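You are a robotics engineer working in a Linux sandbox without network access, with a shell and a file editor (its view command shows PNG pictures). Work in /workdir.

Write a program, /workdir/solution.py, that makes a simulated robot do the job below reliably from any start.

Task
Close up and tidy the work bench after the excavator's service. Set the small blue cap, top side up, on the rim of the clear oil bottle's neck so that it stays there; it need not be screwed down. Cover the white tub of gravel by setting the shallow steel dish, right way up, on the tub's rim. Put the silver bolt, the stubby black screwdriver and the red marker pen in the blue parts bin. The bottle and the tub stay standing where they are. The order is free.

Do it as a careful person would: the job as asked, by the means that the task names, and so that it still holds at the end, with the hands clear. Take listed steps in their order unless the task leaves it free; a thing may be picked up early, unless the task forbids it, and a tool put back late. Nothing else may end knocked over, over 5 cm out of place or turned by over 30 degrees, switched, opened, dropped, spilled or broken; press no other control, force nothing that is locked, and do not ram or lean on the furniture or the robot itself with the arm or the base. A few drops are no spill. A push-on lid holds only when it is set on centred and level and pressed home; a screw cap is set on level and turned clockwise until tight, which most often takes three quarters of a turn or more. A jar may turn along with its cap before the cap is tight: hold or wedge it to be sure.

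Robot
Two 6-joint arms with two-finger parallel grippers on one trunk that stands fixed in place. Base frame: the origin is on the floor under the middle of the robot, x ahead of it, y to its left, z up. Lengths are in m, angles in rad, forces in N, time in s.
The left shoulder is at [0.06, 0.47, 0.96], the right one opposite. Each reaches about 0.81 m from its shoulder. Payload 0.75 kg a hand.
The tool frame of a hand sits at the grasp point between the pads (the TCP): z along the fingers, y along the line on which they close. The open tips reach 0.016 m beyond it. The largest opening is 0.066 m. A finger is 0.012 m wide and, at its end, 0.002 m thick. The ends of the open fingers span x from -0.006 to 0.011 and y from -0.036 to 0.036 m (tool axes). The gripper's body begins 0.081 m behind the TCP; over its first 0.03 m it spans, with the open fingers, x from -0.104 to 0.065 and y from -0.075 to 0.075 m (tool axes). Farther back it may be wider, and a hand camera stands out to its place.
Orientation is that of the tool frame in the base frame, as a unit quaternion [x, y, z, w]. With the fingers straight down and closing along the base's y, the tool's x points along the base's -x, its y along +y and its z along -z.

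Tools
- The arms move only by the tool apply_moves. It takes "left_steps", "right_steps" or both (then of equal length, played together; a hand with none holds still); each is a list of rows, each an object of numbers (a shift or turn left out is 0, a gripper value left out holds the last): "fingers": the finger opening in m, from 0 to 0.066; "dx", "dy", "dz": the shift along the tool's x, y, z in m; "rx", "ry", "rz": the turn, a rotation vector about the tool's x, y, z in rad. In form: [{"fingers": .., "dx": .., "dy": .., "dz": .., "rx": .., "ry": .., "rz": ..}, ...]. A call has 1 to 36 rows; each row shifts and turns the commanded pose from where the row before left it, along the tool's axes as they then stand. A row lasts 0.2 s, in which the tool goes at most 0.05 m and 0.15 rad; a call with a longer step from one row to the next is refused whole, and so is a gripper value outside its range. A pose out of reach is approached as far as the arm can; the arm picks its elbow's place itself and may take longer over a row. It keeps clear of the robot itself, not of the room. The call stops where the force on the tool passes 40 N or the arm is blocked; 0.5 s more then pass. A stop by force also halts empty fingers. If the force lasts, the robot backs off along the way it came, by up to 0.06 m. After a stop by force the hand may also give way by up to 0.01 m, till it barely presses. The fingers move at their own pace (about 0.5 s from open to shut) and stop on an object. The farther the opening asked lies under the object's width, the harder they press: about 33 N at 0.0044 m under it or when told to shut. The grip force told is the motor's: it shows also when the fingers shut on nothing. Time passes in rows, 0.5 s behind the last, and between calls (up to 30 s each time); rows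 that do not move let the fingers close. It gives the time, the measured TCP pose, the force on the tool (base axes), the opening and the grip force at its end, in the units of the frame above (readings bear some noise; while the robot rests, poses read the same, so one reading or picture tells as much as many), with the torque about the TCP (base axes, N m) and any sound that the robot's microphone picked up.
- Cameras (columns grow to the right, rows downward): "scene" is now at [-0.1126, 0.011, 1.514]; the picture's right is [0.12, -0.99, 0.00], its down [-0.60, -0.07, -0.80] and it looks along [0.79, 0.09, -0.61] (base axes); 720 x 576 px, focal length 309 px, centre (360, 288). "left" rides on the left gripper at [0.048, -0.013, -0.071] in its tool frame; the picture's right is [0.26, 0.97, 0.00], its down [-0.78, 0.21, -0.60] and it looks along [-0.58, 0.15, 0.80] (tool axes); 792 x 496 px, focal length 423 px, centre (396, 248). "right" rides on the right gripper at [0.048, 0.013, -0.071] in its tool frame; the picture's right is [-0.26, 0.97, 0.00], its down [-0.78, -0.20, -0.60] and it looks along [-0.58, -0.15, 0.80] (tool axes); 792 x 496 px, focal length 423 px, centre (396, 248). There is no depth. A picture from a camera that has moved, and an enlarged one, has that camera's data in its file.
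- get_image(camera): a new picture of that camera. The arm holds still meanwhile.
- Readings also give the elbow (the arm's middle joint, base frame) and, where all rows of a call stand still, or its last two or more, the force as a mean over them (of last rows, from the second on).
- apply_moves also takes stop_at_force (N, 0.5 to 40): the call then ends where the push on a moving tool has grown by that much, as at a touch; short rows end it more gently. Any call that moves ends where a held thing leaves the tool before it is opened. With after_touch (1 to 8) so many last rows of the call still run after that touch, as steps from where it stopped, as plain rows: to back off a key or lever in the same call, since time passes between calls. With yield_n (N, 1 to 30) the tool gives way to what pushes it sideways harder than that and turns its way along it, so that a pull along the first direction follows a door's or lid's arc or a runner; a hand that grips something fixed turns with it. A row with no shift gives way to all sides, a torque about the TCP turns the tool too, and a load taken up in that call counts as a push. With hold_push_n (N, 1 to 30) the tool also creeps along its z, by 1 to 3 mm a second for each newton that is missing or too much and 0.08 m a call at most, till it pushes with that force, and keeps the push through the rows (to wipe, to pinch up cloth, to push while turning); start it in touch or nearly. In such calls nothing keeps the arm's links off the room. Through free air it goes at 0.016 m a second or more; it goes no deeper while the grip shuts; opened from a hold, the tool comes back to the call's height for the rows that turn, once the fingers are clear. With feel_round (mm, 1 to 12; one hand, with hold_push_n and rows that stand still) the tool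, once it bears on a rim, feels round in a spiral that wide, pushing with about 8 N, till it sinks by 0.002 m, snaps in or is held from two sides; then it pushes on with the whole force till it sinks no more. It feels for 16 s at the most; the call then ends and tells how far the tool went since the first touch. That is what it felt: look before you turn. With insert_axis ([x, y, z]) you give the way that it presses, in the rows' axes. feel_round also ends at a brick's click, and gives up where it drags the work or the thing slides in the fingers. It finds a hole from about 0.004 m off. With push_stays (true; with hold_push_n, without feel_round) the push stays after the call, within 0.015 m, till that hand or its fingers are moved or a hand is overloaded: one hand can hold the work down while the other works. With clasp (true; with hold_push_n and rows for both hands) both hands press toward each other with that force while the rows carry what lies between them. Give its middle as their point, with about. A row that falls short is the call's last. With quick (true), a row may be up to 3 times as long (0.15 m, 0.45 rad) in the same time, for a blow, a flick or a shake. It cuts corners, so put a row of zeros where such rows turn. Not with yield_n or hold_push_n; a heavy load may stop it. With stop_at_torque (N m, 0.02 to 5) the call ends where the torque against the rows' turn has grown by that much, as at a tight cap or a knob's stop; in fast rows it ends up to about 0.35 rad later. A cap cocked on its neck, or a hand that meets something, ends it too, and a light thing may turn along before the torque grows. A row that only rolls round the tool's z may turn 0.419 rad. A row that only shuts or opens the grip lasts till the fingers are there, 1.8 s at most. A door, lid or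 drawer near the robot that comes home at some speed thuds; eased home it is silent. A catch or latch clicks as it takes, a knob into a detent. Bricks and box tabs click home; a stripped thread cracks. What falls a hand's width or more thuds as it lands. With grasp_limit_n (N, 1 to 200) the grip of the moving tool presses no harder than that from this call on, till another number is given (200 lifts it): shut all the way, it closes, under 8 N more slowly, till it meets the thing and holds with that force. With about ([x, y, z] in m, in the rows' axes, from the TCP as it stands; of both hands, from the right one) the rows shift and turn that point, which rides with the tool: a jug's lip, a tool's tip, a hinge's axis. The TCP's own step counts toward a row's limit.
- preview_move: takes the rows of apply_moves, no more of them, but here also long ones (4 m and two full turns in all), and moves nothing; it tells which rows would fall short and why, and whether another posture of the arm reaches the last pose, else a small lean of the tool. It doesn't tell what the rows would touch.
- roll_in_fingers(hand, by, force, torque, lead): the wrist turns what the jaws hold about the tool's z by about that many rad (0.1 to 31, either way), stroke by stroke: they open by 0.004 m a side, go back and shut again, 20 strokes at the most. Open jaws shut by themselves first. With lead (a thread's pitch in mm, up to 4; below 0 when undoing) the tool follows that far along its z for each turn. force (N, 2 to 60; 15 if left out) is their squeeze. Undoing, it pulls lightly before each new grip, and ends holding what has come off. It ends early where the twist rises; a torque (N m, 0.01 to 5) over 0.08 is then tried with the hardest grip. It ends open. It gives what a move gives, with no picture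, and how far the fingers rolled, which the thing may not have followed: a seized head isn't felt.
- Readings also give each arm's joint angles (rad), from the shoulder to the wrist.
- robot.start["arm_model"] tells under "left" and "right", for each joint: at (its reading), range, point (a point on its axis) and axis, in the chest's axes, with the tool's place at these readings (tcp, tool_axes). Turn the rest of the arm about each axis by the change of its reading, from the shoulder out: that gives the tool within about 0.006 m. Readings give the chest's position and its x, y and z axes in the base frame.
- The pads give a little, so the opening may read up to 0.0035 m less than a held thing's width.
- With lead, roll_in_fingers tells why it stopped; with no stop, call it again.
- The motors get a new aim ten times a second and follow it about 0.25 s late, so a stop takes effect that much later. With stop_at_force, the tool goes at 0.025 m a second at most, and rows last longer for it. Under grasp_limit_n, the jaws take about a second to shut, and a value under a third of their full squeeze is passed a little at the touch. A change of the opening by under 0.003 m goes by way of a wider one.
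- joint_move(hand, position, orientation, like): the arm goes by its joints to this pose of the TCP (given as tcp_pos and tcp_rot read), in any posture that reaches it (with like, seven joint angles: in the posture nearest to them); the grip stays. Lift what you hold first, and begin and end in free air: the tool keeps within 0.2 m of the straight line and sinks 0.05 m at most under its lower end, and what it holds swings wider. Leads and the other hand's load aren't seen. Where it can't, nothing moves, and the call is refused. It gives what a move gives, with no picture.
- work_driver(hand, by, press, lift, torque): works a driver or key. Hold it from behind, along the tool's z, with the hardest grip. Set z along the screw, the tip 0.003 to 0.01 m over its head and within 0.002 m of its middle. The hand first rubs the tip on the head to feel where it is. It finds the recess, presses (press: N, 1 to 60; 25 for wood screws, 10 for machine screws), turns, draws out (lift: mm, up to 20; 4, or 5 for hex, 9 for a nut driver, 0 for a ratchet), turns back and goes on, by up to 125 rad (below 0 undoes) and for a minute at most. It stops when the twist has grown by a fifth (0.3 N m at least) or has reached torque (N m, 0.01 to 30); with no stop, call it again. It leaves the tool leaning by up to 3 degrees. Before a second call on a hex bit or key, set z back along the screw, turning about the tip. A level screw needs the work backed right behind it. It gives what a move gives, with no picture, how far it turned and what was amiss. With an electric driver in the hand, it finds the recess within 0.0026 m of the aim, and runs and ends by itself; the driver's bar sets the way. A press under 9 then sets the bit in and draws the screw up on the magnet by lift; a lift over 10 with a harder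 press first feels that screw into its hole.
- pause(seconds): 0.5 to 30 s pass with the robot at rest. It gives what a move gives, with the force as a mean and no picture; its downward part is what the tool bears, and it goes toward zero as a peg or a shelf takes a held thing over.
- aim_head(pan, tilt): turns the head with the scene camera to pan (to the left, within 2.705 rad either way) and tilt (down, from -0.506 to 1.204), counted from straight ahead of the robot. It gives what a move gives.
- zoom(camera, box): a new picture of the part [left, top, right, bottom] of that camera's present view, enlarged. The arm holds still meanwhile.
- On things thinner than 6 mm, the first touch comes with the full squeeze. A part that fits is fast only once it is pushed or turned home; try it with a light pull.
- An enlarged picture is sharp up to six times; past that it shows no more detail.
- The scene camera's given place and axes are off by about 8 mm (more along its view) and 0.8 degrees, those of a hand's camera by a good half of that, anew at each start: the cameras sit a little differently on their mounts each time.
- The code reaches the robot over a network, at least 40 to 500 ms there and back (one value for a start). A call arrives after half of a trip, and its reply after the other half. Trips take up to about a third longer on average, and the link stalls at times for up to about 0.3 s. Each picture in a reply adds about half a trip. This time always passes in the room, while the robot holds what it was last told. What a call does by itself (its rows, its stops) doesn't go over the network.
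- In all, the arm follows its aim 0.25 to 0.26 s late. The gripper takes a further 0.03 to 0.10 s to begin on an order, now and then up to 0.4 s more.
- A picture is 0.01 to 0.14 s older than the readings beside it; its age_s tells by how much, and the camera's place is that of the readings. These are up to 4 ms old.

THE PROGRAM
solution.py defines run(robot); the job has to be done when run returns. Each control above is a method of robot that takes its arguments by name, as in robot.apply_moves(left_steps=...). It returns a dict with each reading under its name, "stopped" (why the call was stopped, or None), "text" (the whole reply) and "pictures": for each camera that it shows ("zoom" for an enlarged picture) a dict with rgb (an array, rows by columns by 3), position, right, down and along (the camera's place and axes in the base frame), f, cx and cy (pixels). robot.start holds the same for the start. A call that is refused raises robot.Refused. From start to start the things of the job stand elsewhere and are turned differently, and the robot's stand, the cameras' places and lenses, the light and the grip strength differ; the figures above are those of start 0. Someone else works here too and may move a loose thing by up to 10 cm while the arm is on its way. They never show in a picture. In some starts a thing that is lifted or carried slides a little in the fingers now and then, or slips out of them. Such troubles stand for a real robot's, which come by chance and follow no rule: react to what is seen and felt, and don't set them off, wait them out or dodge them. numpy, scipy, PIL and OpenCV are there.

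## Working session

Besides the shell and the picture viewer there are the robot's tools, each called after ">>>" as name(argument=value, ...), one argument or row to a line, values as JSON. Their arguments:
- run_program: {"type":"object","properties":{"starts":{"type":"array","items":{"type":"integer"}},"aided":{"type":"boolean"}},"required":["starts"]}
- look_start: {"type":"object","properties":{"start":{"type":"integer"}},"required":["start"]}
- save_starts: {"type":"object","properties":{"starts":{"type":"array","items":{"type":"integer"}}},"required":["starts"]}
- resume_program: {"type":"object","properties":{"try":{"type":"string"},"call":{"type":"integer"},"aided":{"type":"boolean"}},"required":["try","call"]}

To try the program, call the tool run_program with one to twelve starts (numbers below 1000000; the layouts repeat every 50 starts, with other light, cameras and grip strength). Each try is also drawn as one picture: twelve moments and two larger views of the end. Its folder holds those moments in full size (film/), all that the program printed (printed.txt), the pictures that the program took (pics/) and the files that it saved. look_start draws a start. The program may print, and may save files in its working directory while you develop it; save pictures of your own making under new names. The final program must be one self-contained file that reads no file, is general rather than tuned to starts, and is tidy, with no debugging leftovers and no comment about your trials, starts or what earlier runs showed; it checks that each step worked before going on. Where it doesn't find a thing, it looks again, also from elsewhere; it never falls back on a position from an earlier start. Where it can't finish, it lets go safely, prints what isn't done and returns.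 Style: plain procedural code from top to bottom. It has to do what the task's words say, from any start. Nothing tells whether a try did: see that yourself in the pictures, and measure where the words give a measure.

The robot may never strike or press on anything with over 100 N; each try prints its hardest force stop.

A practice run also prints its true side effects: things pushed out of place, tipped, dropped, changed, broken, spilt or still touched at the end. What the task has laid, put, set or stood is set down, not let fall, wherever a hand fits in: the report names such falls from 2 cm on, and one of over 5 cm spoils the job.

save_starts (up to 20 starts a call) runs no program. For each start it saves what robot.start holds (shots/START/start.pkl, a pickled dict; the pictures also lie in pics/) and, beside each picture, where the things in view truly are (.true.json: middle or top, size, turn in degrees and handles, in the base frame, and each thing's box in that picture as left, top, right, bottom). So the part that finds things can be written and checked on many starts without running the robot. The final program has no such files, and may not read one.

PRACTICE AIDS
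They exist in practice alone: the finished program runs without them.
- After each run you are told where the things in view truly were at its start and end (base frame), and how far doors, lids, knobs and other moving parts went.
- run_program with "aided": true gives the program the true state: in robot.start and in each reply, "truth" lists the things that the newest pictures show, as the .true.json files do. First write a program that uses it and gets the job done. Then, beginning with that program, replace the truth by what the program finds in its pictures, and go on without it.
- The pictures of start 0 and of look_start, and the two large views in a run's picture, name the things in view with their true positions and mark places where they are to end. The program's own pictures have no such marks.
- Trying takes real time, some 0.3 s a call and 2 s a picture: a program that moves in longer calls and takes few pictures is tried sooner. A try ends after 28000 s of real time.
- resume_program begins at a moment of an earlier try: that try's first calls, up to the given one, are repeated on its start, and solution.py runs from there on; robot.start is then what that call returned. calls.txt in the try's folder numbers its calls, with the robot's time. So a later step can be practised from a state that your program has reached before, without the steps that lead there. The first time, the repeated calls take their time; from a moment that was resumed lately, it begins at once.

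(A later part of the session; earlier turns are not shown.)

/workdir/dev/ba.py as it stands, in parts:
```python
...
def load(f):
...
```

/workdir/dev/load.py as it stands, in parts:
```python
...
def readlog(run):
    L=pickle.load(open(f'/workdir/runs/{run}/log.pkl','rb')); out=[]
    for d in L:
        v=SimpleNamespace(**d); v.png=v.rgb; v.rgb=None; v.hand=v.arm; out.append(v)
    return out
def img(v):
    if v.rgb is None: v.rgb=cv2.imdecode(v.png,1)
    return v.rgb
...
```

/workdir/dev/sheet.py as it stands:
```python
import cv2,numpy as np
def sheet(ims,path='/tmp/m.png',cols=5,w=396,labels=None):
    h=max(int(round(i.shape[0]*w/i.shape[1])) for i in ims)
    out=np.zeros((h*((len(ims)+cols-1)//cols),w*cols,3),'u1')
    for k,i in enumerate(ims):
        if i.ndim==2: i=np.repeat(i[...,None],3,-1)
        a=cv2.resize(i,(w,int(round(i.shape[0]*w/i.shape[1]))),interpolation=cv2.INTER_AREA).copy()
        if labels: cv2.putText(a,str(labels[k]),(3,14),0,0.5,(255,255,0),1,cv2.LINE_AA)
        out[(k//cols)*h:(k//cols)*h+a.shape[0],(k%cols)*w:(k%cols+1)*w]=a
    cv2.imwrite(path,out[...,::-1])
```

```bash
cd /workdir/dev/parts; cat 50_see.py 60_plan.py
```

```text
# ---------------------------------------------------------------- finding things in pictures
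# A thing is known by its outline and by spots of colour, given here in millimetres. A guessed pose
# is scored by how well both fit a picture; parts that are hidden count neither for nor against it.

BLUE, RED, AMBER, DARK, LIGHT, GREY, PLAIN = range(2, 9)
UNDECIDED = 0.3


def hoop(height, radius, faces=(90, -90), count=20):
    """A round edge: points, tangents and the normals of its two faces, tilted up by these degrees."""
    outward = ring(1, 0, count)
    normals = [outward * np.cos(tilt) + [0, 0, np.sin(tilt)] for tilt in np.radians(faces)]
    return np.stack([ring(radius / 1000, height / 1000, count), np.cross([0, 0, 1], outward), *normals], 1)


def crease(start, end, faces=((0, 0, 1), (0, 0, -1)), count=5):
    """A straight edge, in the same form as a hoop."""
    points = np.linspace(start, end, 2 * count + 1)[1::2] / 1000
    along = np.subtract(end, start) / length(np.subtract(end, start))
    return np.stack(np.broadcast_arrays(points, along, *np.array(faces)), 1)


def looks(edges, flanks, spots, lying=False):
    """Flanks are (height, radius, height, radius, count); spots are (colour, x, y, z, radius)."""
    sides = [(*point, (r1 - r0) / (h1 - h0)) for h0, r0, h1, r1, count in flanks
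             for point in np.linspace((h0, r0), (h1, r1), count) / 1000]
    return SimpleNamespace(edges=np.vstack(edges).astype(np.float32), sides=np.float32(sides).reshape(-1, 3),
                           colours=np.array(spots)[:, 0].astype(int), spots=np.float32(spots)[:, 1:] / 1000,
                           frame=spin(Y, np.pi / 2 * lying))


def bin_looks(a=116.5, b=74, a0=111, b0=67.5, top=125):
    down = (0, 0, -1)
    edges = [crease((-a, -b, top), (-a, b, top), count=8), crease((a0, -55, 70), (a0, 55, 70))]
    for side in (1, -1):
        edges += [crease((-a, side * b, top), (a, side * b, top), count=14),
                  crease((-a0, side * b0, 0), (a0, side * b0, 0), (down, (0, side, 0)), 8),
                  crease((side * a0, -b0, 0), (side * a0, b0, 0), (down, (side, 0, 0)))]
        edges += [crease((end * a0, side * b0, 0), (end * a, side * b, top), ((end, 0, 0), (0, side, 0)))
                  for end in (1, -1)]
    spots = [(BLUE, x, y, z, 0) for x in (-95, -30, 30, 90) for y, z in ((-62, 100), (62, 100), (-55, 25), (55, 25))]
    return looks(edges, [], spots)


TOP, BOTTOM = (0, 90), (0, -90)
LOOKS = {
    "bin": bin_looks(),
    "tub": looks([hoop(85, 58.25, count=40), hoop(0, 50, BOTTOM, 24)], [(10, 51, 75, 57, 5)],
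                 [(LIGHT, 0, 0, height, 52) for height in (30, 50, 70)] + [(GREY, 0, 0, 85, 0)]),
    "dish": looks([hoop(42, 74.7, count=48), hoop(12, 60, (155, 155), 20), hoop(10, 65, BOTTOM, 12)], [],
                  [(GREY, x, y, 30, 0) for x, y in ((25, 0), (-25, 0), (0, 25), (0, -25))]),
    "bottle": looks([hoop(171.8, 17.1, count=24), hoop(188, 14, count=8), hoop(0, 33.5, BOTTOM, 12)],
                    [(10, 34, 120, 34, 6)],
                    [(BLUE, *point, 0) for point in ring(15.8, 172, 6)] + [(AMBER, 0, 0, h, 30) for h in (10, 85)]),
    "cap": looks([hoop(16, 16.6, TOP, 28), hoop(0, 17, BOTTOM, 28)], [(4, 17, 12, 17, 2)],
                 [(BLUE, *point, 0) for point in ring(10, 16, 5)] + [(BLUE, 0, 0, 6, 16)]),
    "marker": looks([hoop(-67.5, 7.5, BOTTOM, 10), hoop(-60, 8.5, (0, 0), 10), hoop(19.5, 8.7, (0, 0), 10),
                     hoop(67.5, 8, TOP, 10)], [(-56, 8.5, 14, 8.5, 9), (26, 9, 62, 9, 5)],
                    [(RED, 0, 0, place, 8.5) for place in (-64, 28, 42, 58)]
                    + [(GREY, 0, 0, place, 8.5) for place in (-52, -30, -10, 10)], lying=True),
    "screwdriver": looks([hoop(-47, 13, BOTTOM, 14), hoop(4.5, 13, TOP, 14)],
                         [(-41, 17.2, -22, 17.8, 5), (-16, 16.5, -8, 14, 3), (12, 3, 42, 3, 5)],
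                         [(DARK, 0, 0, place, 13) for place in (-40, -30, -20, -10, 0)], lying=True),
    "bolt": looks([hoop(-29, 8.5, BOTTOM, 12), hoop(-22.5, 8.5, TOP, 12), hoop(29, 4.3, TOP, 8)],
                  [(-16, 4.7, 26, 4.7, 9)],
                  [(LIGHT, 0, 0, place, 0) for place in (-10, 5, 20)]
                  + [(PLAIN, 7, y, place, 0) for y in (-17, 17) for place in (0, 20)], lying=True)}


def ramp(values, low, high):
    return np.clip((values - low) / (high - low), 0, 1)


def bench_colour(view):
    """The logarithm of the bench top's colour in this view; most of what it shows there is bare."""
    points = MAP_GRID[100:400:4, 150:-150:4]
    pixels = project(view, points)
    colours = np.log(sample(view.rgb, pixels)[shows_bench(view, points)] + 8.0)
    colours = colours[(np.ptp(colours, axis=1) < 0.45) & (colours.mean(1) > 4.2)]
    return np.median(colours, 0) if len(colours) > 150 else None


def features(view, level):
    """Maps of edge direction and of the colours, from the picture shrunk by 2 ** (level / 2)."""
    if level not in view.maps:
        scale = 2 ** (-level / 2)
        small = cv2.resize(view.rgb, None, fx=scale, fy=scale, interpolation=cv2.INTER_AREA)
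        colour = np.log(cv2.GaussianBlur(small.astype(np.float32), (0, 0), 0.6) + 8) - np.float32(view.bench)
        across, down = cv2.Sobel(colour, -1, 1, 0) / 8, cv2.Sobel(colour, -1, 0, 1) / 8
        xx, yy, xy = (cv2.transform(product, np.ones((1, 3)) / 3)
                      for product in (across * across, down * down, across * down))
        energy = xx + yy
        norm = np.sqrt((energy + 1e-7) * (cv2.dilate(energy, np.ones((5, 5))) + 0.025 ** 2))
        red, green, blue = cv2.split(colour)
        light = (red + green + blue) / 3
        grey = 1 - ramp(np.maximum(np.abs(blue - red), np.abs(red - green)), 0.25, 0.5)
        view.maps[level] = [
            (xx - yy) / norm, 2 * xy / norm,
            ramp(blue - red, 0.15, 0.5), ramp(red - np.maximum(green, blue), 0.3, 0.6),
            ramp(red - blue, 0.15, 0.4), ramp(-light, 0.1, 0.4) * (1 - ramp(blue - red, 0.2, 0.5)),
            ramp(light - cv2.blur(light, (15, 15)) + np.clip(light, -0.1, 0.15), -0.05, 0.15) * grey,
            grey * ramp(light, -0.7, -0.35), 1 - ramp(np.sqrt(energy), 0.025, 0.07)]
    return view.maps[level]


def solid_points(name):
    if name == "bin":
        return lattice(BIN_HALF[X] * np.array([-1, 1]), BIN_HALF[Y] * np.array([-1, 1]), (0, BIN_HEIGHT)).reshape(-1, 3)
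    if name in ("tub", "bottle"):
        return np.vstack([ring(radius, height) for radius, _, _, top in PRISMS[name] for height in (0, top)])
    return HULLS[name]


def screen(world, view, name):
    """For each fourth pixel, how far away the nearest arm part or other thing is."""
    solids = [carried(pose, solid_points(other)) for other, pose in world.things.items()
              if other != name and not (other == "bin" and view.arm and over_bin(world, view.pose, 0.05))]
    for hand, (joints, gap) in view.postures.items():
        arm = world.arms[hand]
        tool = true_tool(arm, joints)
        finger = FINGER + [0, gap / 2, 0]
        solids += [carried(tool, finger), carried(tool, finger * [1, -1, 1])]
        if arm is not view.arm:
            solids += [carried(tool, part) for part in HAND_PARTS]
            solids += [carried(frame @ shift(z=-FOREARM), LINK) for frame in arm_frames(hand, joints + arm.error[:6])[:2]]
    depth = np.full((view.rgb.shape[0] // 4, view.rgb.shape[1] // 4), 9, np.float32)
    for distance, index in sorted(((length(points.mean(0) - view.pose[:3, 3]), index)
                                   for index, points in enumerate(solids)), reverse=True):
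        ahead = solids[index][(solids[index] - view.pose[:3, 3]) @ view.pose[:3, Z] > 0.004]
        if len(ahead) > 2:
            corners = np.clip(project(view, ahead) / 4, -9999, 9999).round().astype(np.int32)
            cv2.fillConvexPoly(depth, cv2.convexHull(corners), float(distance))
    return cv2.copyMakeBorder(cv2.erode(depth, np.ones((3, 3)))[1:-1, 1:-1], 1, 1, 1, 1, cv2.BORDER_CONSTANT, value=0)


def evidence(name, view, depth, poses, grain, edges=True):
    """How well each pose fits the view (above 0 is in favour), and what share of the thing is in sight."""
    model = LOOKS[name]
    local = (np.linalg.inv(view.pose) @ poses @ model.frame).astype(np.float32)
    eye = -np.einsum("nij,ni->nj", local[:, :3, :3], local[:, :3, 3])
    away = np.maximum(length(eye[:, :2]), 1e-3)[:, None, None]
    toward = eye[:, None] * np.float32([1, 1, 0]) / away
    level = int(np.clip(round(2 * np.log2(grain * view.f / np.median(length(eye)))), 0, 8))
    maps = features(view, level)

    def lookup(points):
        seen = carried(local, points)
        pixels = np.float32(view.centre) + np.float32(view.f) * seen[..., :2] / np.maximum(seen[..., 2:], 1e-3)
        return seen, (pixels + 0.5) * 2 ** (-level / 2) - 0.5, sample(depth, pixels / 4 - 0.4) > length(seen)

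    _, pixels, visible = lookup(model.spots[:, :3] + toward * model.spots[:, 3:])
    fit = np.zeros(visible.shape)
    for colour in set(model.colours):
        fit[:, model.colours == colour] = sample(maps[colour], pixels[:, model.colours == colour])
    colour_score = np.mean((fit - 0.5) * visible, 1)
    if not edges:
        return colour_score, visible.mean(1), None
    points, tangents = (np.broadcast_to(model.edges[:, k], (len(poses), len(model.edges), 3)) for k in (0, 1))
    facing = np.maximum(*(eye @ model.edges[:, k].T - np.sum(model.edges[:, 0] * model.edges[:, k], 1)
                          for k in (2, 3))) > 0
    height, radius, slope = model.sides.T[..., None]
    lean = np.clip((radius + slope * (eye[:, None, 2:] - height)) / away, -1, 1)
    upward = np.float32([0, 0, 1])
    for side in (1, -1):
        outward = lean * toward + side * np.sqrt(1 - lean ** 2) * np.cross(upward, toward)
        points = np.concatenate([points, outward * radius + upward * height], 1)
        tangents = np.concatenate([tangents, outward * slope + upward], 1)
        facing = np.concatenate([facing, np.abs(lean[..., 0]) < 1], 1)
    seen, pixels, visible = lookup(points)
    tangents = tangents @ np.swapaxes(local[:, :3, :3], 1, 2)
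    u, v = (tangents[..., k] * seen[..., Z] - tangents[..., Z] * seen[..., k] for k in (X, Y))
    fit = -(sample(maps[0], pixels) * (u * u - v * v) + sample(maps[1], pixels) * 2 * u * v) / (u * u + v * v + 1e-12)
    share = (visible & facing) / np.maximum(facing.sum(1, keepdims=True), 1)
    DEBUG[:] = [pixels, level, fit, visible & facing, points]
    return colour_score, share.sum(1), np.sum((np.maximum(fit, 0) - UNDECIDED) * share, 1)


DEBUG = []


def score(name, sights, poses, grain):
    total = np.zeros(len(poses))
    for view, depth in sights:
        colour, _, outline = evidence(name, view, depth, poses, grain)
        total += outline + 0.5 * colour
    return total


def refine(world, name, sights, pose, spread, grains=(0.003, 0.0015, 0.0008), pivot=np.eye(4)):
    """The best pose near this one; spread is how far it may be off, in the axes of the pivot."""
    spread = np.array(spread, float)
    step, width = np.zeros(6), spread.copy()
    back = np.linalg.inv(pivot)
    for grain in grains:
        for _ in range(3):
            steps = step + width * world.random.normal(size=(160, 6)) * (np.arange(160) > 0)[:, None]
            fit = score(name, sights, pose @ pivot @ nudge(steps) @ back, grain)
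            fit -= 0.004 * np.sum((steps / (spread + 1e-9)) ** 2, 1)
            best = steps[np.argsort(-fit)[:12]]
            step, width = best[:4].mean(0), 0.7 * best.std(0) + 0.3 * width
    return pose @ pivot @ nudge(step) @ back


# ---------------------------------------------------------------- planning

# Ways to grip: the width between the pads, the free room at each pad, how far the tips go below
# the line of contact, the range of places along the thing, the largest pitch and roll.
GRIPS = {"cap": [SimpleNamespace(width=0.034, room=0.008, depth=0.007, span=(-np.pi, np.pi), pitch=0.85, roll=0.0)],
         "dish": [SimpleNamespace(width=0.003, room=0.011, depth=0.02, span=(-np.pi, np.pi), pitch=0.7, roll=0.0)],
         "marker": [SimpleNamespace(width=0.018, room=0.005, depth=0.0075, span=(-0.045, 0.045), pitch=0.8, roll=0.45)],
         "screwdriver": [SimpleNamespace(width=0.035, room=0.005, depth=0.014, span=(-0.034, -0.024), pitch=0.8, roll=0.55)],
         "bolt": [SimpleNamespace(width=0.0095, room=0.005, depth=0.006, span=(-0.008, 0.004), pitch=0.8, roll=0.4),
                  SimpleNamespace(width=0.058, room=0.004, depth=0.0055, span=None, pitch=0.8, roll=0.0)]}
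RESTS_ON = {"cap": ("bottle", BOTTLE_HEIGHT), "dish": ("tub", TUB_HEIGHT)}
BACK_OFF = 0.028


def open_gap(grip):
    return min(grip.width + 2 * grip.room, FULL_GAP)


def grip_pose(name, grip, flip, values):
    """The tool's pose in the thing's frame, and the strains of that grip, from three values in -1..1."""
    low, high = grip.span or (0, 0)
    place = low + (high - low) * (values[:, 0] + 1) / 2
    pitch, roll = values[:, 1] * grip.pitch, values[:, 2] * grip.roll
    if name == "cap":
        contact = spin(Z, place) @ shift(z=0.01)
    elif name == "dish":
        contact = spin(Z, place) @ shift(y=DISH_RADIUS - 0.002, z=DISH_HEIGHT) @ spin(X, -DISH_FLARE)
    else:
        contact = shift(x=place) @ spin(Z, 0.0 if grip.span else np.pi / 2)
    bite = (grip.depth - (open_gap(grip) / 2 + 0.002) * np.abs(np.sin(roll))) / np.cos(roll)
    beyond = (np.minimum(bite, 0.02 if name == "dish" else 0.01) - 0.006 * np.abs(np.sin(pitch))) / np.cos(pitch)
    pose = (contact @ spin(X, roll) @ spin(Y, pitch) @ DOWN @ spin(Z, flip * np.pi)
            @ shift(x=-PAD_MIDDLE, z=beyond - TIP))
    terms = [np.maximum(1 - (bite - 0.002) / (min(grip.depth, 0.009) - 0.002), 0), 0.5 * np.abs(values[:, 1]),
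             np.abs(place) / 0.1 * (name == "marker") + 0.7 * (grip.span is None)]
    return pose, np.stack(terms, -1)


def backed_off(tool, distance=BACK_OFF):
    """The tool pose drawn back as nearly upward as open fingers can go past what lies between them."""
    upward = np.array([0, 0, 1]) - tool[..., :3, Y] * tool[..., 2:3, Y]
    return shift(*np.moveaxis(upward * distance / length(upward)[..., None], -1, 0)) @ tool


def goal_pose(world, name, grip, in_hand, values):
    """The thing's pose at its goal, and the strains of setting it down there, from six values in -1..1."""
    turned = spin(Z, 1.2 * np.pi * values[:, 0])
    if name in RESTS_ON:
        base, height = RESTS_ON[name]
        return shift(*world.things[base][:3, 3]) @ shift(z=height) @ turned, np.zeros((len(values), 0))
    pose = (world.things["bin"] @ shift(*(values[:, 1:3] * (BIN_HALF - 0.02)).T) @ turned
            @ spin(Y, 0.6 * values[:, 3]) @ spin(X, 0.9 * values[:, 4]))
    lowest = carried(pose, HULLS[name])[..., Z].min(-1)
    tips = carried(pose @ np.linalg.inv(in_hand), hand_points(open_gap(grip)))[..., Z].min(-1)
    rise = BENCH + BIN_FLOOR + 0.002 + 0.02 * (values[:, 5] + 1) - np.minimum(lowest, tips)
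    pose = shift(z=rise) @ pose
    drop = lowest + rise - BENCH - BIN_FLOOR
    sink = pose[:, 2, 3] - BENCH - BIN_FLOOR - AXIS_HEIGHT[name]
    return pose, np.stack([drop / 0.016, np.maximum(sink, 0) / 0.035], -1)


def pick_strains(world, arm, name, grip, tool):
    return np.maximum(*(strains(world, arm, pose, open_gap(grip), ignore=[name])
                        for pose in (tool, backed_off(tool))))


def place_strains(world, arm, name, grip, in_hand, pose):
    tool = pose @ np.linalg.inv(in_hand)
    inside = name not in RESTS_ON and bool(np.all(over_bin(world, pose)))
    ignore = [name] + [base for base, height in RESTS_ON.values()
                       if length(pose[0, :3, 3] - world.things[base][:3, 3] - [0, 0, height]) < 0.02]
    terms = strains(world, arm, tool, open_gap(grip), name, in_hand, ignore, inside)
    terms[:, :4] = np.maximum(terms[:, :4], strains(world, arm, backed_off(tool), open_gap(grip),
                                                    ignore=ignore, inside_bin=inside))
    return terms


def optimise(terms_of, size, random, rounds=60, crowd=120):
    """Differential evolution over values in -1..1; gives the best values, their cost and worst strain."""
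    values = random.uniform(-1, 1, (6 * crowd, size))
    costs = cost_of(terms_of(values))
    best = np.argsort(costs)[:crowd]
    values, costs = values[best], costs[best]
    for _ in range(rounds):
        leader = values[np.argsort(costs)[random.integers(crowd // 6, size=crowd)]]
        a, b = values[random.integers(crowd, size=(2, crowd))]
        trial = values + random.uniform(0.2, 0.9, (crowd, 1)) * (leader - values + a - b)
        trial = np.where(random.random(values.shape) < 0.85, np.clip(trial, -1, 1), values)
        trial_costs = cost_of(terms_of(trial))
        better = trial_costs < costs
        values[better], costs[better] = trial[better], trial_costs[better]
    best = values[[costs.argmin()]]
    return best, costs.min(), terms_of(best).max()


def plan_transfer(world, arm, name, start, destination):
    """The easiest way for this arm to take a thing from start to a destination, or None."""
    plans = []
    for grip, flip in product(GRIPS[name], (0,) if name == "cap" else (0, 1)):
        def terms_of(values):
            held, grip_terms = grip_pose(name, grip, flip, values[:, :3])
            in_hand = np.linalg.inv(held)
            pose, goal_terms = destination(world, name, grip, in_hand, values[:, 3:])
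            return np.hstack([grip_terms, goal_terms, pick_strains(world, arm, name, grip, start @ held),
                              place_strains(world, arm, name, grip, in_hand, pose)])

        values, cost, worst = optimise(terms_of, 9, world.random)
        held = grip_pose(name, grip, flip, values[:, :3])[0]
        plans.append(SimpleNamespace(arm=arm, grip=grip, held=held[0], cost=cost, worst=worst, values=values, terms=terms_of(values)[0],
                                     end=destination(world, name, grip, np.linalg.inv(held), values[:, 3:])[0][0]))
    return min(plans, key=lambda plan: plan.cost)
```

```bash
cd /workdir/dev; cat parts/70_move.py parts/80_job.py; cat load.py truthworld.py tail_*.py layouts.py
```

```text
# ---------------------------------------------------------------- getting about

PARK = np.array([0.0, -0.14, 1.39, 0.0, 1.9, 0.0])
MIRROR = {"left": np.ones(6), "right": np.array([-1, 1, 1, -1, 1, -1])}
# Postures of the left arm, all high above the things, that show the bench from many sides.
SURVEY = np.array([PARK,
                   [-0.1, 0.38, 0.8, -0.8, 1.92, -0.63],
                   [-0.5, 0.24, 1.03, 0.55, 1.35, -2.5],
                   [-0.78, -0.38, 1.62, 0.32, 1.42, 0.12],
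                   [-0.95, 0.38, 0.8, 0.8, 2.04, 1.98],
                   [-0.5, 0.27, 0.99, -0.35, 1.22, 2.15],
                   [0.05, 0.05, 1.3, -0.6, 1.35, 2.75]])
SIDESTEPS = lattice(*[(0, -1, 1)] * 5).reshape(-1, 5)


def lowest_point(arm, tool):
    points = hand_points(arm.gap)
    if arm.load:
        points = np.vstack([points, carried(arm.load_pose, HULLS[arm.load])])
    return carried(tool, points)[..., Z].min(-1)


def climb(world, arm, poses, level, ignore):
    """Extend a list of tool poses upward to this level, leaning and sidestepping where that helps."""
    inside = bool(over_bin(world, poses[0]))
    turns = nudge(np.c_[np.zeros((len(SIDESTEPS), 3)), 0.07 * SIDESTEPS[:, 2:]])
    while lowest_point(arm, poses[-1]) < level and len(poses) < 30:
        options = turns @ poses[-1]
        options[:, :3, 3] = poses[-1][:3, 3] + np.c_[0.008 * SIDESTEPS[:, :2], np.full(len(SIDESTEPS), 0.014)]
        terms = strains(world, arm, options, arm.gap, arm.load, arm.load_pose, ignore, inside, 0.03)
        poses.append(options[np.argmin(cost_of(terms) + 0.02 * np.abs(SIDESTEPS).sum(1))])


def joint_line(start, end):
    return np.linspace(start, end, int(np.abs(end - start).max() / 0.04) + 2)[1:]


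def route(world, arm, goal, ignore=()):
    """Joint readings that lead up from here, across at the lowest safe level and down to the goal."""
    up, down = [tool_now(arm)], [goal]
    lowest = min(max(lowest_point(arm, up[0]), lowest_point(arm, goal)), BENCH + BIN_HEIGHT + 0.025)
    for level in np.arange(lowest, BENCH + 0.3, 0.014):
        climb(world, arm, up, level, ignore)
        climb(world, arm, down, level, ignore)
        across = joint_line(*joints_for(arm, np.array([up[-1], down[-1]])))
        tools = true_tool(arm, across)
        terms = strains(world, arm, tools, arm.gap, arm.load, arm.load_pose, room=0.04)
        if terms[:, 2:].max() < 0.5 and lowest_point(arm, tools).min() > max(level - 0.04, BENCH + 0.02):
            legs = [straight(arm, a, b) for a, b in zip(up, up[1:])] + [across]
            return np.vstack(legs + [straight(arm, a, b) for a, b in zip(down[::-1], down[-2::-1])])
    raise Setback(f"the {arm.hand} arm has no free way")


def park(world, arm):
    follow(world, arm, route(world, arm, true_tool(arm, PARK)), 0.2)


def survey(world):
    """Picture the bench from both hands and from the head, and calibrate cameras and arms."""
    arms = list(world.arms.values())
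    world.robot.aim_head(pan=0.0, tilt=0.76)
    for arm in arms:
        follow(world, arm, joint_line(arm.joints, PARK), 0.2)
        set_fingers(world, arm, FULL_GAP)
    views = []
    for arm in arms:
        for joints in SURVEY * MIRROR[arm.hand]:
            follow(world, arm, joint_line(arm.joints, joints), 0.22)
            views.append(hand_view(world, arm))
        follow(world, arm, joint_line(arm.joints, PARK), 0.22)
    scene = bench_view(world)
    world.bench_map = bench_pattern(scene, MAP_GRID)[0]
    for reach in (45, 6):
        for view in views:
            register(world, view, reach)
        if not all(arm.sightings for arm in arms):
            raise Setback("the hand cameras could not be matched to the bench")
        calibrate(world, arms, with_scene=True)
    scene.pose = scene_camera(world)
    for view in views:
        view.pose = hand_camera(view.arm, view.joints)
    return [scene] + views


# ---------------------------------------------------------------- the job

def approach(world, arm, goal, name, ignore=()):
    """Go to a tool pose, looking on the way; gives False if a thing turns out to lie elsewhere."""
    path = route(world, arm, goal, ignore)
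    before = dict(world.things)
    for distance, speed in ((0.11, 0.18), (0.045, 0.1), (0.0, 0.08)):
        left = length(true_tool(arm, path)[:, :3, 3] - goal[:3, 3])
        cut = len(path) if distance == 0 else np.max(np.flatnonzero(left > distance), initial=-1) + 1
        if cut:
            follow(world, arm, path[:cut], speed)
            path = path[cut:]
            look(world, arm, name)
            if any(length(before[n][:3, 3] - world.things[n][:3, 3]) > 0.008 for n in before if n != arm.load):
                return False
    return True


def pick(world, plan, name):
    arm = plan.arm
    set_fingers(world, arm, open_gap(plan.grip))
    if not approach(world, arm, backed_off(world.things[name] @ plan.held), name, [name]):
        raise Setback("a thing has been moved")
    tool = world.things[name] @ plan.held
    settle(world, arm, backed_off(tool), 0.002)
    follow(world, arm, straight(arm, tool_now(arm), backed_off(tool, 0.004)), 0.05)
    settle(world, arm, tool)
    note(world, "at grip", step_between(tool, tool_now(arm)))
    look(world, arm, name)
    set_fingers(world, arm, 0.0)
    arm.load, arm.load_pose = name, np.linalg.inv(tool_now(arm)) @ world.things[name]
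    note(world, "gap", arm.gap)
    look(world, arm, name)
    follow(world, arm, straight(arm, tool_now(arm), shift(z=0.02) @ tool_now(arm)), 0.06)
    look(world, arm, name)
    note(world, "gap lifted", arm.gap)


def place(world, plan, name):
    arm = plan.arm
    in_hand = np.linalg.inv(plan.held)
    ignore = [RESTS_ON[name][0]] if name in RESTS_ON else []
    for attempt in range(3):
        end = goal_pose(world, name, plan.grip, in_hand[None], plan.values[:, 3:])[0][0]
        if approach(world, arm, shift(z=0.012) @ end @ plan.held, name, ignore):
            break
    end = goal_pose(world, name, plan.grip, in_hand[None], plan.values[:, 3:])[0][0]
    tool = end @ np.linalg.inv(arm.load_pose)
    settle(world, arm, shift(z=0.005) @ tool)
    look(world, arm, name)
    settle(world, arm, tool)
    note(world, "at place", step_between(tool, tool_now(arm)), "gap", arm.gap, "aim", end[:3, 3])
    look(world, arm, name)
    set_fingers(world, arm, open_gap(plan.grip))
    arm.load = None
    world.things[name] = end
    look(world, arm, name)
    follow(world, arm, straight(arm, tool_now(arm), backed_off(tool_now(arm))), 0.05)
    look(world, arm, name)


def run(robot):
    world = SimpleNamespace(robot=robot, arms={hand: new_arm(hand, robot.start) for hand in HANDS},
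                            scene_given=None, scene_error=np.zeros(6), things={},
                            random=np.random.default_rng(0))
    views = survey(world)
    find_all(world, views)
    for name, hands in (("marker", ["left"]), ("screwdriver", ["left"]), ("bolt", ["left"]), ("dish", HANDS), ("cap", ["right"])):
        for attempt in range(3):
            plan = min((plan_transfer(world, world.arms[h], name, world.things[name], goal_pose) for h in hands), key=lambda p: p.cost)
            note(world, name, plan.arm.hand, "cost", plan.cost, "worst", plan.worst, plan.values[0], plan.terms[3:5])
            if plan.worst > 1:
                break
            for arm in world.arms.values():
                if arm is not plan.arm and np.abs(arm.joints - PARK).max() > 0.1:
                    park(world, arm)
            try:
                pick(world, plan, name)
                place(world, plan, name)
                break
            except Setback as setback:
                note(world, "SETBACK", setback)
                if plan.arm.load:
                    break
    for arm in world.arms.values():
        park(world, arm)
    bench_view(world)
    return world
import glob,pickle,sys,time,json
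sys.path.insert(0,'/workdir/dev')
for _f in sorted(glob.glob('/workdir/dev/parts/[0-8]*.py')): exec(compile(open(_f).read(),_f,'exec'))
np.set_printoptions(precision=3,suppress=True,linewidth=200)
from sheet import sheet
exec(open('/workdir/dev/truthworld.py').read())
def readlog(run):
    L=pickle.load(open(f'/workdir/runs/{run}/log.pkl','rb')); out=[]
    for d in L:
        v=SimpleNamespace(**d); v.png=v.rgb; v.rgb=None; v.hand=v.arm; out.append(v)
    return out
def img(v):
    if v.rgb is None: v.rgb=cv2.imdecode(v.png,1)
    return v.rgb
def draw(im,v,P,col=(255,0,0),closed=False,dots=False):
    uv=np.round(project(v,P).clip(-9999,9999)*16).astype('i4')
    if dots:
        for p in uv: cv2.circle(im,tuple(map(int,p)),24,col,-1,cv2.LINE_AA,4)
    else: cv2.polylines(im,[uv],closed,col,1,cv2.LINE_AA,4)
def rebuild(L,v,base=None):
    """a world and a usable view for log entry v"""
    arms={h:SimpleNamespace(hand=h,error=a['error'],mount=a['mount'],joints=a['joints'],gap=a['gap'],load=a['load'],load_pose=a['load_pose']) for h,a in v.arms.items()}
    w=SimpleNamespace(arms=arms,things=true_things(v.truth.values()),random=np.random.default_rng(0))
    img(v); v.arm=arms[v.hand] if v.hand else None; v.maps={}
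    v.postures={h:(a.joints,a.gap) for h,a in arms.items()}
    v.bench=bench_colour(v)
    if v.bench is None: v.bench=base if base is not None else np.log(np.full(3,120.))
    return w
def overlay(im,name,v,depth,pose,grain=0.0008):
    c,sh,o=evidence(name,v,depth,pose[None],grain); px,level,fit,vis,_=DEBUG
    px=(px[0]+.5)*2**(level/2)-.5
    for p,f,ok in zip(px,fit[0],vis[0]):
        if ok: cv2.circle(im,tuple(map(int,np.round(p*16))),20,(0,255,0) if f>0.5 else (255,255,0) if f>0.25 else (255,0,0),-1,cv2.LINE_AA,4)
    return c[0],sh[0],o[0],px[vis[0]]
def crop(im,px,pad=12):
    lo,hi=px.min(0)-pad,px.max(0)+pad; n=int((hi-lo).max()); return cv2.getRectSubPix(im,(n,n),tuple(map(float,np.round((lo+hi)/2))))
def big(im,w): return cv2.resize(im,(w,w),interpolation=cv2.INTER_CUBIC)
NAMES={'lid':'cap','bottle of hydraulic oil':'bottle','steel parts dish':'dish','tub of model gravel':'tub','marker pen':'marker','parts bin':'bin','stubby screwdriver':'screwdriver','bolt':'bolt'}
def true_pose(t):
    n=NAMES[t['name']]; c=t['centre']
    z=c[2] if n in AXIS_HEIGHT else t['foot_top_z'][0]
    if n=='bolt': z-=0.001
    return shift(c[0],c[1],z)@spin(Z,np.radians(t['yaw']-90*(n=='bin')))
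def true_things(L): return {NAMES[t['name']]:true_pose(t) for t in L if t['name'] in NAMES}

# ======== development tail
import pickle, time
np.set_printoptions(precision=4, suppress=True, linewidth=200)
LOG = []; TRUTH = {}; FRESH = []; CLOCK = [0.0]
class Spy:
    def __init__(s, r): s.r = r; s.start = r.start; s.Refused = r.Refused; s.take(r.start); s.n = 0
    def take(s, rep):
        if rep.get('pictures'):
            FRESH[:] = rep.get('truth', [])
            for t in FRESH: TRUTH[t['name']] = t
        CLOCK[0] = rep.get('time', CLOCK[0])
    def __getattr__(s, k):
        def f(**kw):
            rep = getattr(s.r, k)(**kw); s.take(rep); s.n += 1
            t = rep.get('text', '')
            if 'sound' in t or 'heard' in t or rep.get('stopped'): print('   TEXT', s.n, t[:160].replace('\n', ' | '), [l for l in t.split('\n') if 'sound' in l or 'heard' in l])
            return rep
        return f
def note(world, *a): print(f'[{world.robot.n} t={CLOCK[0]:.0f}]', *[np.round(x, 4) if isinstance(x, (float, np.ndarray)) else x for x in a], flush=True)
def keep(world, view, tag):
    d = dict(vars(view)); d['rgb'] = cv2.imencode('.png', view.rgb, [cv2.IMWRITE_PNG_COMPRESSION, 1])[1]
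    d['arm'] = view.arm and view.arm.hand
    d.update(scene_given=world.scene_given, scene_error=world.scene_error, tag=tag, n=world.robot.n, truth=dict(TRUTH), fresh=[t['name'] for t in FRESH], things=dict(world.things),
             arms={h: dict(tool=tool_now(a), joints=a.joints, gap=a.gap, load=a.load, load_pose=a.load_pose, error=a.error, mount=a.mount) for h, a in world.arms.items()})
    LOG.append(d)
def find_all(world, views):
    for v in views:
        keep(world, v, 'survey')
        if v.arm: LOG[-1]['arms'][v.arm.hand].update(joints=v.joints, tool=true_tool(v.arm, v.joints))
    world.things = true_things(TRUTH.values())
    note(world, 'scene', world.scene_error, [(len(a.sightings), np.round([s.weight for s in a.sightings], 1)) for a in world.arms.values()])
    for a in world.arms.values(): note(world, a.hand, a.error)
def look(world, arm, name):
    v = hand_view(world, arm); register(world, v, 8); keep(world, v, name)
    for n, p in true_things(FRESH).items():
        if n != arm.load: world.things[n] = p
    for t in FRESH:
        if NAMES.get(t['name']) == name:
            extra = ''
            if arm.load: extra = f' off {(true_pose(t)[:3,3]-(tool_now(arm)@arm.load_pose)[:3,3])*1000}'
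            note(world, '     truth', name, t['centre'], t['yaw'], t['tilt'], t['foot_top_z'], extra)
    if name in RESTS_ON and arm.load and tool_now(arm)[2, 3] > 0.98:
        c = project(SimpleNamespace(pose=scene_camera(world), f=world.robot.start['pictures']['scene']['f'], centre=np.array([359.5, 287.5])), (tool_now(arm) @ arm.load_pose)[:3, 3])
        k = 60 if name == 'cap' else 90
        keep(world, scene_view(world, (c[0] - k, c[1] - .8 * k, c[0] + k, c[1] + .8 * k)), 'zoom ' + name)
_run = run
def run(robot):
    t0 = time.process_time()
    try:
        _run(Spy(robot))
    finally:
        pickle.dump(LOG, open('log.pkl', 'wb')); print('cpu', time.process_time() - t0, 'pictures', len(LOG))

def _run(robot):
    world = SimpleNamespace(robot=robot, arms={hand: new_arm(hand, robot.start) for hand in HANDS}, scene_given=None, scene_error=np.zeros(6), things={}, random=np.random.default_rng(0))
    find_all(world, survey(world))

# ======== development tail
import pickle, time
np.set_printoptions(precision=4, suppress=True, linewidth=200)
LOG = []; TRUTH = {}; FRESH = []; CLOCK = [0.0]
class Spy:
    def __init__(s, r): s.r = r; s.start = r.start; s.Refused = r.Refused; s.take(r.start); s.n = 0
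    def take(s, rep):
        if rep.get('pictures'):
            FRESH[:] = rep.get('truth', [])
            for t in FRESH: TRUTH[t['name']] = t
        CLOCK[0] = rep.get('time', CLOCK[0])
    def __getattr__(s, k):
        def f(**kw):
            rep = getattr(s.r, k)(**kw); s.take(rep); s.n += 1
            t = rep.get('text', '')
            if 'sound' in t or 'heard' in t or rep.get('stopped'): print('   TEXT', s.n, t[:160].replace('\n', ' | '), [l for l in t.split('\n') if 'sound' in l or 'heard' in l])
            return rep
        return f
def note(world, *a): print(f'[{world.robot.n} t={CLOCK[0]:.0f}]', *[np.round(x, 4) if isinstance(x, (float, np.ndarray)) else x for x in a], flush=True)
def keep(world, view, tag):
    d = dict(vars(view)); d['rgb'] = cv2.imencode('.png', view.rgb, [cv2.IMWRITE_PNG_COMPRESSION, 1])[1]
    d['arm'] = view.arm and view.arm.hand
    d.update(scene_given=world.scene_given, scene_error=world.scene_error, tag=tag, n=world.robot.n, truth=dict(TRUTH), fresh=[t['name'] for t in FRESH], things=dict(world.things),
             arms={h: dict(tool=tool_now(a), joints=a.joints, gap=a.gap, load=a.load, load_pose=a.load_pose, error=a.error, mount=a.mount) for h, a in world.arms.items()})
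    LOG.append(d)
def find_all(world, views):
    for v in views:
        keep(world, v, 'survey')
        if v.arm: LOG[-1]['arms'][v.arm.hand].update(joints=v.joints, tool=true_tool(v.arm, v.joints))
    world.things = true_things(TRUTH.values())
    note(world, 'scene', world.scene_error, [(len(a.sightings), np.round([s.weight for s in a.sightings], 1)) for a in world.arms.values()])
    for a in world.arms.values(): note(world, a.hand, a.error)
def look(world, arm, name):
    v = hand_view(world, arm); register(world, v, 8); keep(world, v, name)
    for n, p in true_things(FRESH).items():
        if n != arm.load: world.things[n] = p
    for t in FRESH:
        if NAMES.get(t['name']) == name:
            extra = ''
            if arm.load: extra = f' off {(true_pose(t)[:3,3]-(tool_now(arm)@arm.load_pose)[:3,3])*1000}'
            note(world, '     truth', name, t['centre'], t['yaw'], t['tilt'], t['foot_top_z'], extra)
    if name in RESTS_ON and arm.load and tool_now(arm)[2, 3] > 0.98:
        c = project(SimpleNamespace(pose=scene_camera(world), f=world.robot.start['pictures']['scene']['f'], centre=np.array([359.5, 287.5])), (tool_now(arm) @ arm.load_pose)[:3, 3])
        k = 60 if name == 'cap' else 90
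        keep(world, scene_view(world, (c[0] - k, c[1] - .8 * k, c[0] + k, c[1] + .8 * k)), 'zoom ' + name)
_run = run
def run(robot):
    t0 = time.process_time()
    try:
        _run(Spy(robot))
    finally:
        pickle.dump(LOG, open('log.pkl', 'wb')); print('cpu', time.process_time() - t0, 'pictures', len(LOG))
import json,glob,sys,numpy as np,cv2
sys.path.insert(0,'/workdir/dev')
from sheet import sheet
def truth(n):
    T={}
    for f in sorted(glob.glob(f'/workdir/shots/{n}/pics/*.true.json')):
        for t in json.load(open(f))['things']: T[t['name']]=t
    return T
if __name__=='__main__':
  ims=[]
  for n in range(40):
    T=truth(n); im=np.full((170,390,3),70,'u1'); S=280
    def P(p): return (int((0.68-p[1])*S),int((0.85-p[0])*S))
    for k,t in T.items():
        c=np.array(t['centre'])
        col={'lid':(0,200,255),'bottle of hydraulic oil':(230,200,90),'steel parts dish':(170,170,170),'tub of model gravel':(255,255,255),'marker pen':(255,0,0),'parts bin':(40,80,255),'stubby screwdriver':(0,0,0),'bolt':(0,255,0)}.get(k)
        if col is None: continue
        if abs(t['size'][0]-t['size'][1])<0.005: cv2.circle(im,P(c),int(t['size'][0]/2*S),col,-1)
        else:
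            a=np.radians(t['yaw']); u=np.array([np.cos(a),np.sin(a)]); v=np.array([-u[1],u[0]])
            cv2.fillPoly(im,[np.array([P(c[:2]+i*u*t['size'][0]/2+j*v*t['size'][1]/2) for i,j in((1,1),(1,-1),(-1,-1),(-1,1))])],col)
            if k=='parts bin': cv2.circle(im,P(c[:2]-v*0.1),5,(255,255,255),-1)
    im[-1]=0; im[:,-1]=0
    ims.append(im)
  sheet(ims,cols=5,w=390,labels=list(range(40)))
```

```bash
cd /workdir; cat dev/fit1.py dev/plantest.py dev/sheet.py; ls runs; ls runs/010_start3 runs/011_start0; free -m; df -h . | tail -1; python - <<'E'
import json
print(json.dumps(json.load(open('/workdir/shots/0/pics/000_scene.true.json')),indent=0)[:100])
for t in json.load(open('/workdir/shots/0/pics/000_scene.true.json'))['things']: print(t)
E
```

```text
exec(open('/workdir/dev/load.py').read())
ims=[]; lab=[]
for r in ('011_start4','011_start19','011_start8'):
    L=readlog(r); v=L[0]; w=rebuild(L,v)
    for n in LOOKS:
        t0=time.time(); d=screen(w,v,n)
        p=refine(w,n,[(v,d)],w.things[n],[.005,.005,0,0,0,.03*(n in AXIS_HEIGHT or n=='bin')])
        im=v.rgb.copy(); c,sh,o,px=overlay(im,n,v,d,p)
        print(r,n,(p-w.things[n])[:2,3]*1000,'%.1f col %.2f share %.2f out %.2f  %.2fs'%(np.degrees(step_between(w.things[n],p)[5]),c,sh,o,time.time()-t0))
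        ims.append(big(crop(im,px),330))
sheet(ims,cols=6,w=330)
exec(open('/workdir/dev/load.py').read()); exec(open('/workdir/dev/truthworld.py').read())
from layouts import truth
s=pickle.load(open('shots/0/start.pkl','rb'))
np.set_printoptions(precision=1)
for n in range(int(sys.argv[1]),int(sys.argv[2])):
    w=SimpleNamespace(things=true_things(truth(n).values()),random=np.random.default_rng(0),arms={h:new_arm(h,s) for h in HANDS}); t0=time.time(); line=f'{n:2d}'
    for name,hs in (('cap','r'),('dish','rl'),('marker','l'),('screwdriver','l'),('bolt','l')):
        P=[plan_transfer(w,w.arms['left' if h=='l' else 'right'],name,w.things[name],goal_pose) for h in hs]
        p=min(P,key=lambda p:p.cost)
        line+=f' | {name[:4]} {p.arm.hand[0]} {p.cost:5.1f}'+(f' X{p.terms.argmax():<2d}' if p.worst>1.001 else '    ')
        if p.worst<=1.001: w.things[name]=p.end
        else: del w.things[name]
    print(line,f'{time.time()-t0:.0f}s',flush=True)
import cv2,numpy as np
def sheet(ims,path='/tmp/m.png',cols=5,w=396,labels=None):
    h=max(int(round(i.shape[0]*w/i.shape[1])) for i in ims)
    out=np.zeros((h*((len(ims)+cols-1)//cols),w*cols,3),'u1')
    for k,i in enumerate(ims):
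        if i.ndim==2: i=np.repeat(i[...,None],3,-1)
        a=cv2.resize(i,(w,int(round(i.shape[0]*w/i.shape[1]))),interpolation=cv2.INTER_AREA).copy()
        if labels: cv2.putText(a,str(labels[k]),(3,14),0,0.5,(255,255,0),1,cv2.LINE_AA)
        out[(k//cols)*h:(k//cols)*h+a.shape[0],(k%cols)*w:(k%cols+1)*w]=a
    cv2.imwrite(path,out[...,::-1])
003_start0
004_start0
005_start0
006_start0
006_start1
007_start13
007_start2
007_start5
008_start15
008_start19
008_start23
008_start3
008_start8
008_start9
010_start3
011_start0
011_start1
011_start11
011_start13
011_start16
011_start19
011_start2
011_start4
011_start6
011_start7
011_start8
011_start9
runs/010_start3:
calls.txt
film
film.png
log.pkl
printed.txt
solution.py

runs/011_start0:
calls.txt
film.png
log.pkl
printed.txt
solution.py
               total        used        free      shared  buff/cache   available
Mem:            3991         344        3539          13         326        3647
Swap:              0           0           0
/dev/vda        252G  2.1G   80G   3% /
{
"time_s": 0.0,
"things": [
{
"name": "lid",
"centre": [
0.54,
-0.4,
0.908
],
"size": [
0.034,
0.03
{'name': 'lid', 'centre': [0.54, -0.4, 0.908], 'size': [0.034, 0.034, 0.016], 'yaw': -90.0, 'tilt': 0, 'foot_top_z': [0.9, 0.916], 'box': [528, 321, 542, 333]}
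{'name': 'bottle of hydraulic oil', 'centre': [0.448, -0.296, 0.994], 'size': [0.068, 0.068, 0.188], 'yaw': 173.0, 'tilt': 0, 'foot_top_z': [0.9, 1.088], 'box': [489, 290, 535, 361]}
{'name': 'steel parts dish', 'centre': [0.652, 0.054, 0.921], 'size': [0.15, 0.146, 0.042], 'yaw': -89.0, 'tilt': 0, 'foot_top_z': [0.9, 0.942], 'box': [349, 268, 398, 302]}
{'name': 'tub of model gravel', 'centre': [0.409, -0.094, 0.943], 'size': [0.116, 0.113, 0.085], 'yaw': -33.0, 'tilt': 0, 'foot_top_z': [0.9, 0.985], 'box': [404, 316, 454, 372]}
{'name': 'marker pen', 'centre': [0.444, 0.399, 0.909], 'size': [0.135, 0.02, 0.018], 'yaw': 176.0, 'tilt': 0, 'foot_top_z': [0.9, 0.918], 'box': [226, 309, 252, 348]}
{'name': 'parts bin', 'centre': [0.457, 0.252, 0.962], 'size': [0.15, 0.235, 0.125], 'yaw': 91.0, 'tilt': 0, 'foot_top_z': [0.9, 1.025], 'handles': [[0.571, 0.254, 0.965]], 'box': [243, 268, 328, 366]}
{'name': 'stubby screwdriver', 'centre': [0.472, 0.115, 0.916], 'size': [0.095, 0.036, 0.033], 'yaw': -47.0, 'tilt': 0, 'foot_top_z': [0.9, 0.933], 'handles': [[0.454, 0.134, 0.916]], 'box': [329, 322, 360, 339]}
{'name': 'bolt', 'centre': [0.413, 0.034, 0.909], 'size': [0.058, 0.02, 0.017], 'yaw': 6.0, 'tilt': 0, 'foot_top_z': [0.9, 0.917], 'box': [370, 340, 378, 359]}
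{'name': 'kitchen scale tare button', 'centre': [0.634, 0.455, 0.919], 'handles': [[0.634, 0.455, 0.921]], 'moves': 'slides', 'axis': [0.0, 0.0, -1.0], 'now': -0.0, 'shut_open': [0.0, 0.002]}
```

View /workdir/start0/pics/000_scene.png

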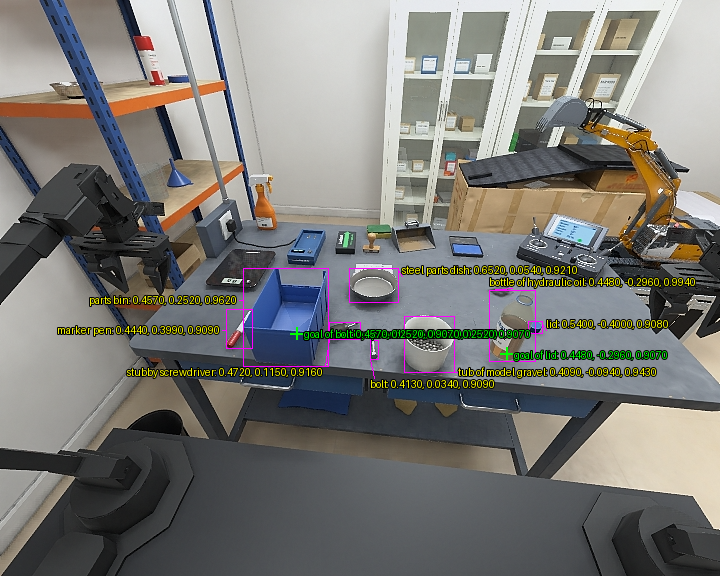

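```bash
cd /workdir; cat > dev/look1.py <<'E'
exec(open('/workdir/dev/load.py').read())
L=readlog('010_start3')
for i,v in enumerate(L): print(i,v.tag,v.hand,v.n,v.arms[v.hand]['load'] if v.hand else '', end=' | ')
idx=[int(a) for a in sys.argv[1:]]
sheet([img(L[i]) for i in idx],cols=3,w=660,labels=idx)
E
python dev/look1.py 26 27 28 29 30 31 38 39 40 41 42 43
```

```text
0 survey None 41  | 1 survey left 41 None | 2 survey left 41 None | 3 survey left 41 None | 4 survey left 41 None | 5 survey left 41 None | 6 survey left 41 None | 7 survey left 41 None | 8 survey right 41 None | 9 survey right 41 None | 10 survey right 41 None | 11 survey right 41 None | 12 survey right 41 None | 13 survey right 41 None | 14 survey right 41 None | 15 marker left 44 None | 16 marker left 46 None | 17 marker left 48 None | 18 marker left 53 None | 19 marker left 55 marker | 20 marker left 57 marker | 21 marker left 59 marker | 22 marker left 61 marker | 23 marker left 63 marker | 24 marker left 65 marker | 25 marker left 67 marker | 26 marker left 69 marker | 27 marker left 71 marker | 28 marker left 75 marker | 29 marker left 80 marker | 30 marker left 82 None | 31 marker left 84 None | 32 screwdriver left 87 None | 33 screwdriver left 89 None | 34 screwdriver left 91 None | 35 screwdriver left 94 None | 36 screwdriver left 96 screwdriver | 37 screwdriver left 98 screwdriver | 38 screwdriver left 100 screwdriver | 39 screwdriver left 102 screwdriver | 40 screwdriver left 104 screwdriver | 41 screwdriver left 106 screwdriver | 42 screwdriver left 108 screwdriver | 43 screwdriver left 110 screwdriver | 44 screwdriver left 112 screwdriver | 45 screwdriver left 114 screwdriver | 46 screwdriver left 116 screwdriver | 47 screwdriver left 120 screwdriver | 48 screwdriver left 126 screwdriver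 | 49 screwdriver left 128 None | 50 screwdriver left 130 None | 51 bolt left 133 None | 52 bolt left 135 None | 53 bolt left 137 None | 54 bolt left 146 None | 55 bolt left 148 bolt | 56 bolt left 150 bolt | 57 bolt left 152 bolt | 58 bolt left 154 bolt | 59 bolt left 156 bolt | 60 bolt left 159 bolt | 61 bolt left 165 bolt | 62 bolt left 167 None | 63 bolt left 169 None | 64 dish right 173 None | 65 dish right 175 None | 66 dish right 177 None | 67 dish right 185 None | 68 dish right 187 dish | 69 dish right 189 dish | 70 dish right 191 dish | 71 zoom dish None 192  | 72 dish right 194 dish | 73 zoom dish None 195  | 74 dish right 197 dish | 75 zoom dish None 198  | 76 dish right 205 dish | 77 zoom dish None 206  | 78 dish right 212 dish | 79 zoom dish None 213  | 80 dish right 215 None | 81 dish right 217 None | 82 cap right 221 None | 83 cap right 223 None | 84 cap right 225 None | 85 cap right 228 None | 86 cap right 230 cap | 87 cap right 232 cap | 88 cap right 234 cap | 89 zoom cap None 235  | 90 cap right 237 cap | 91 zoom cap None 238  | 
```

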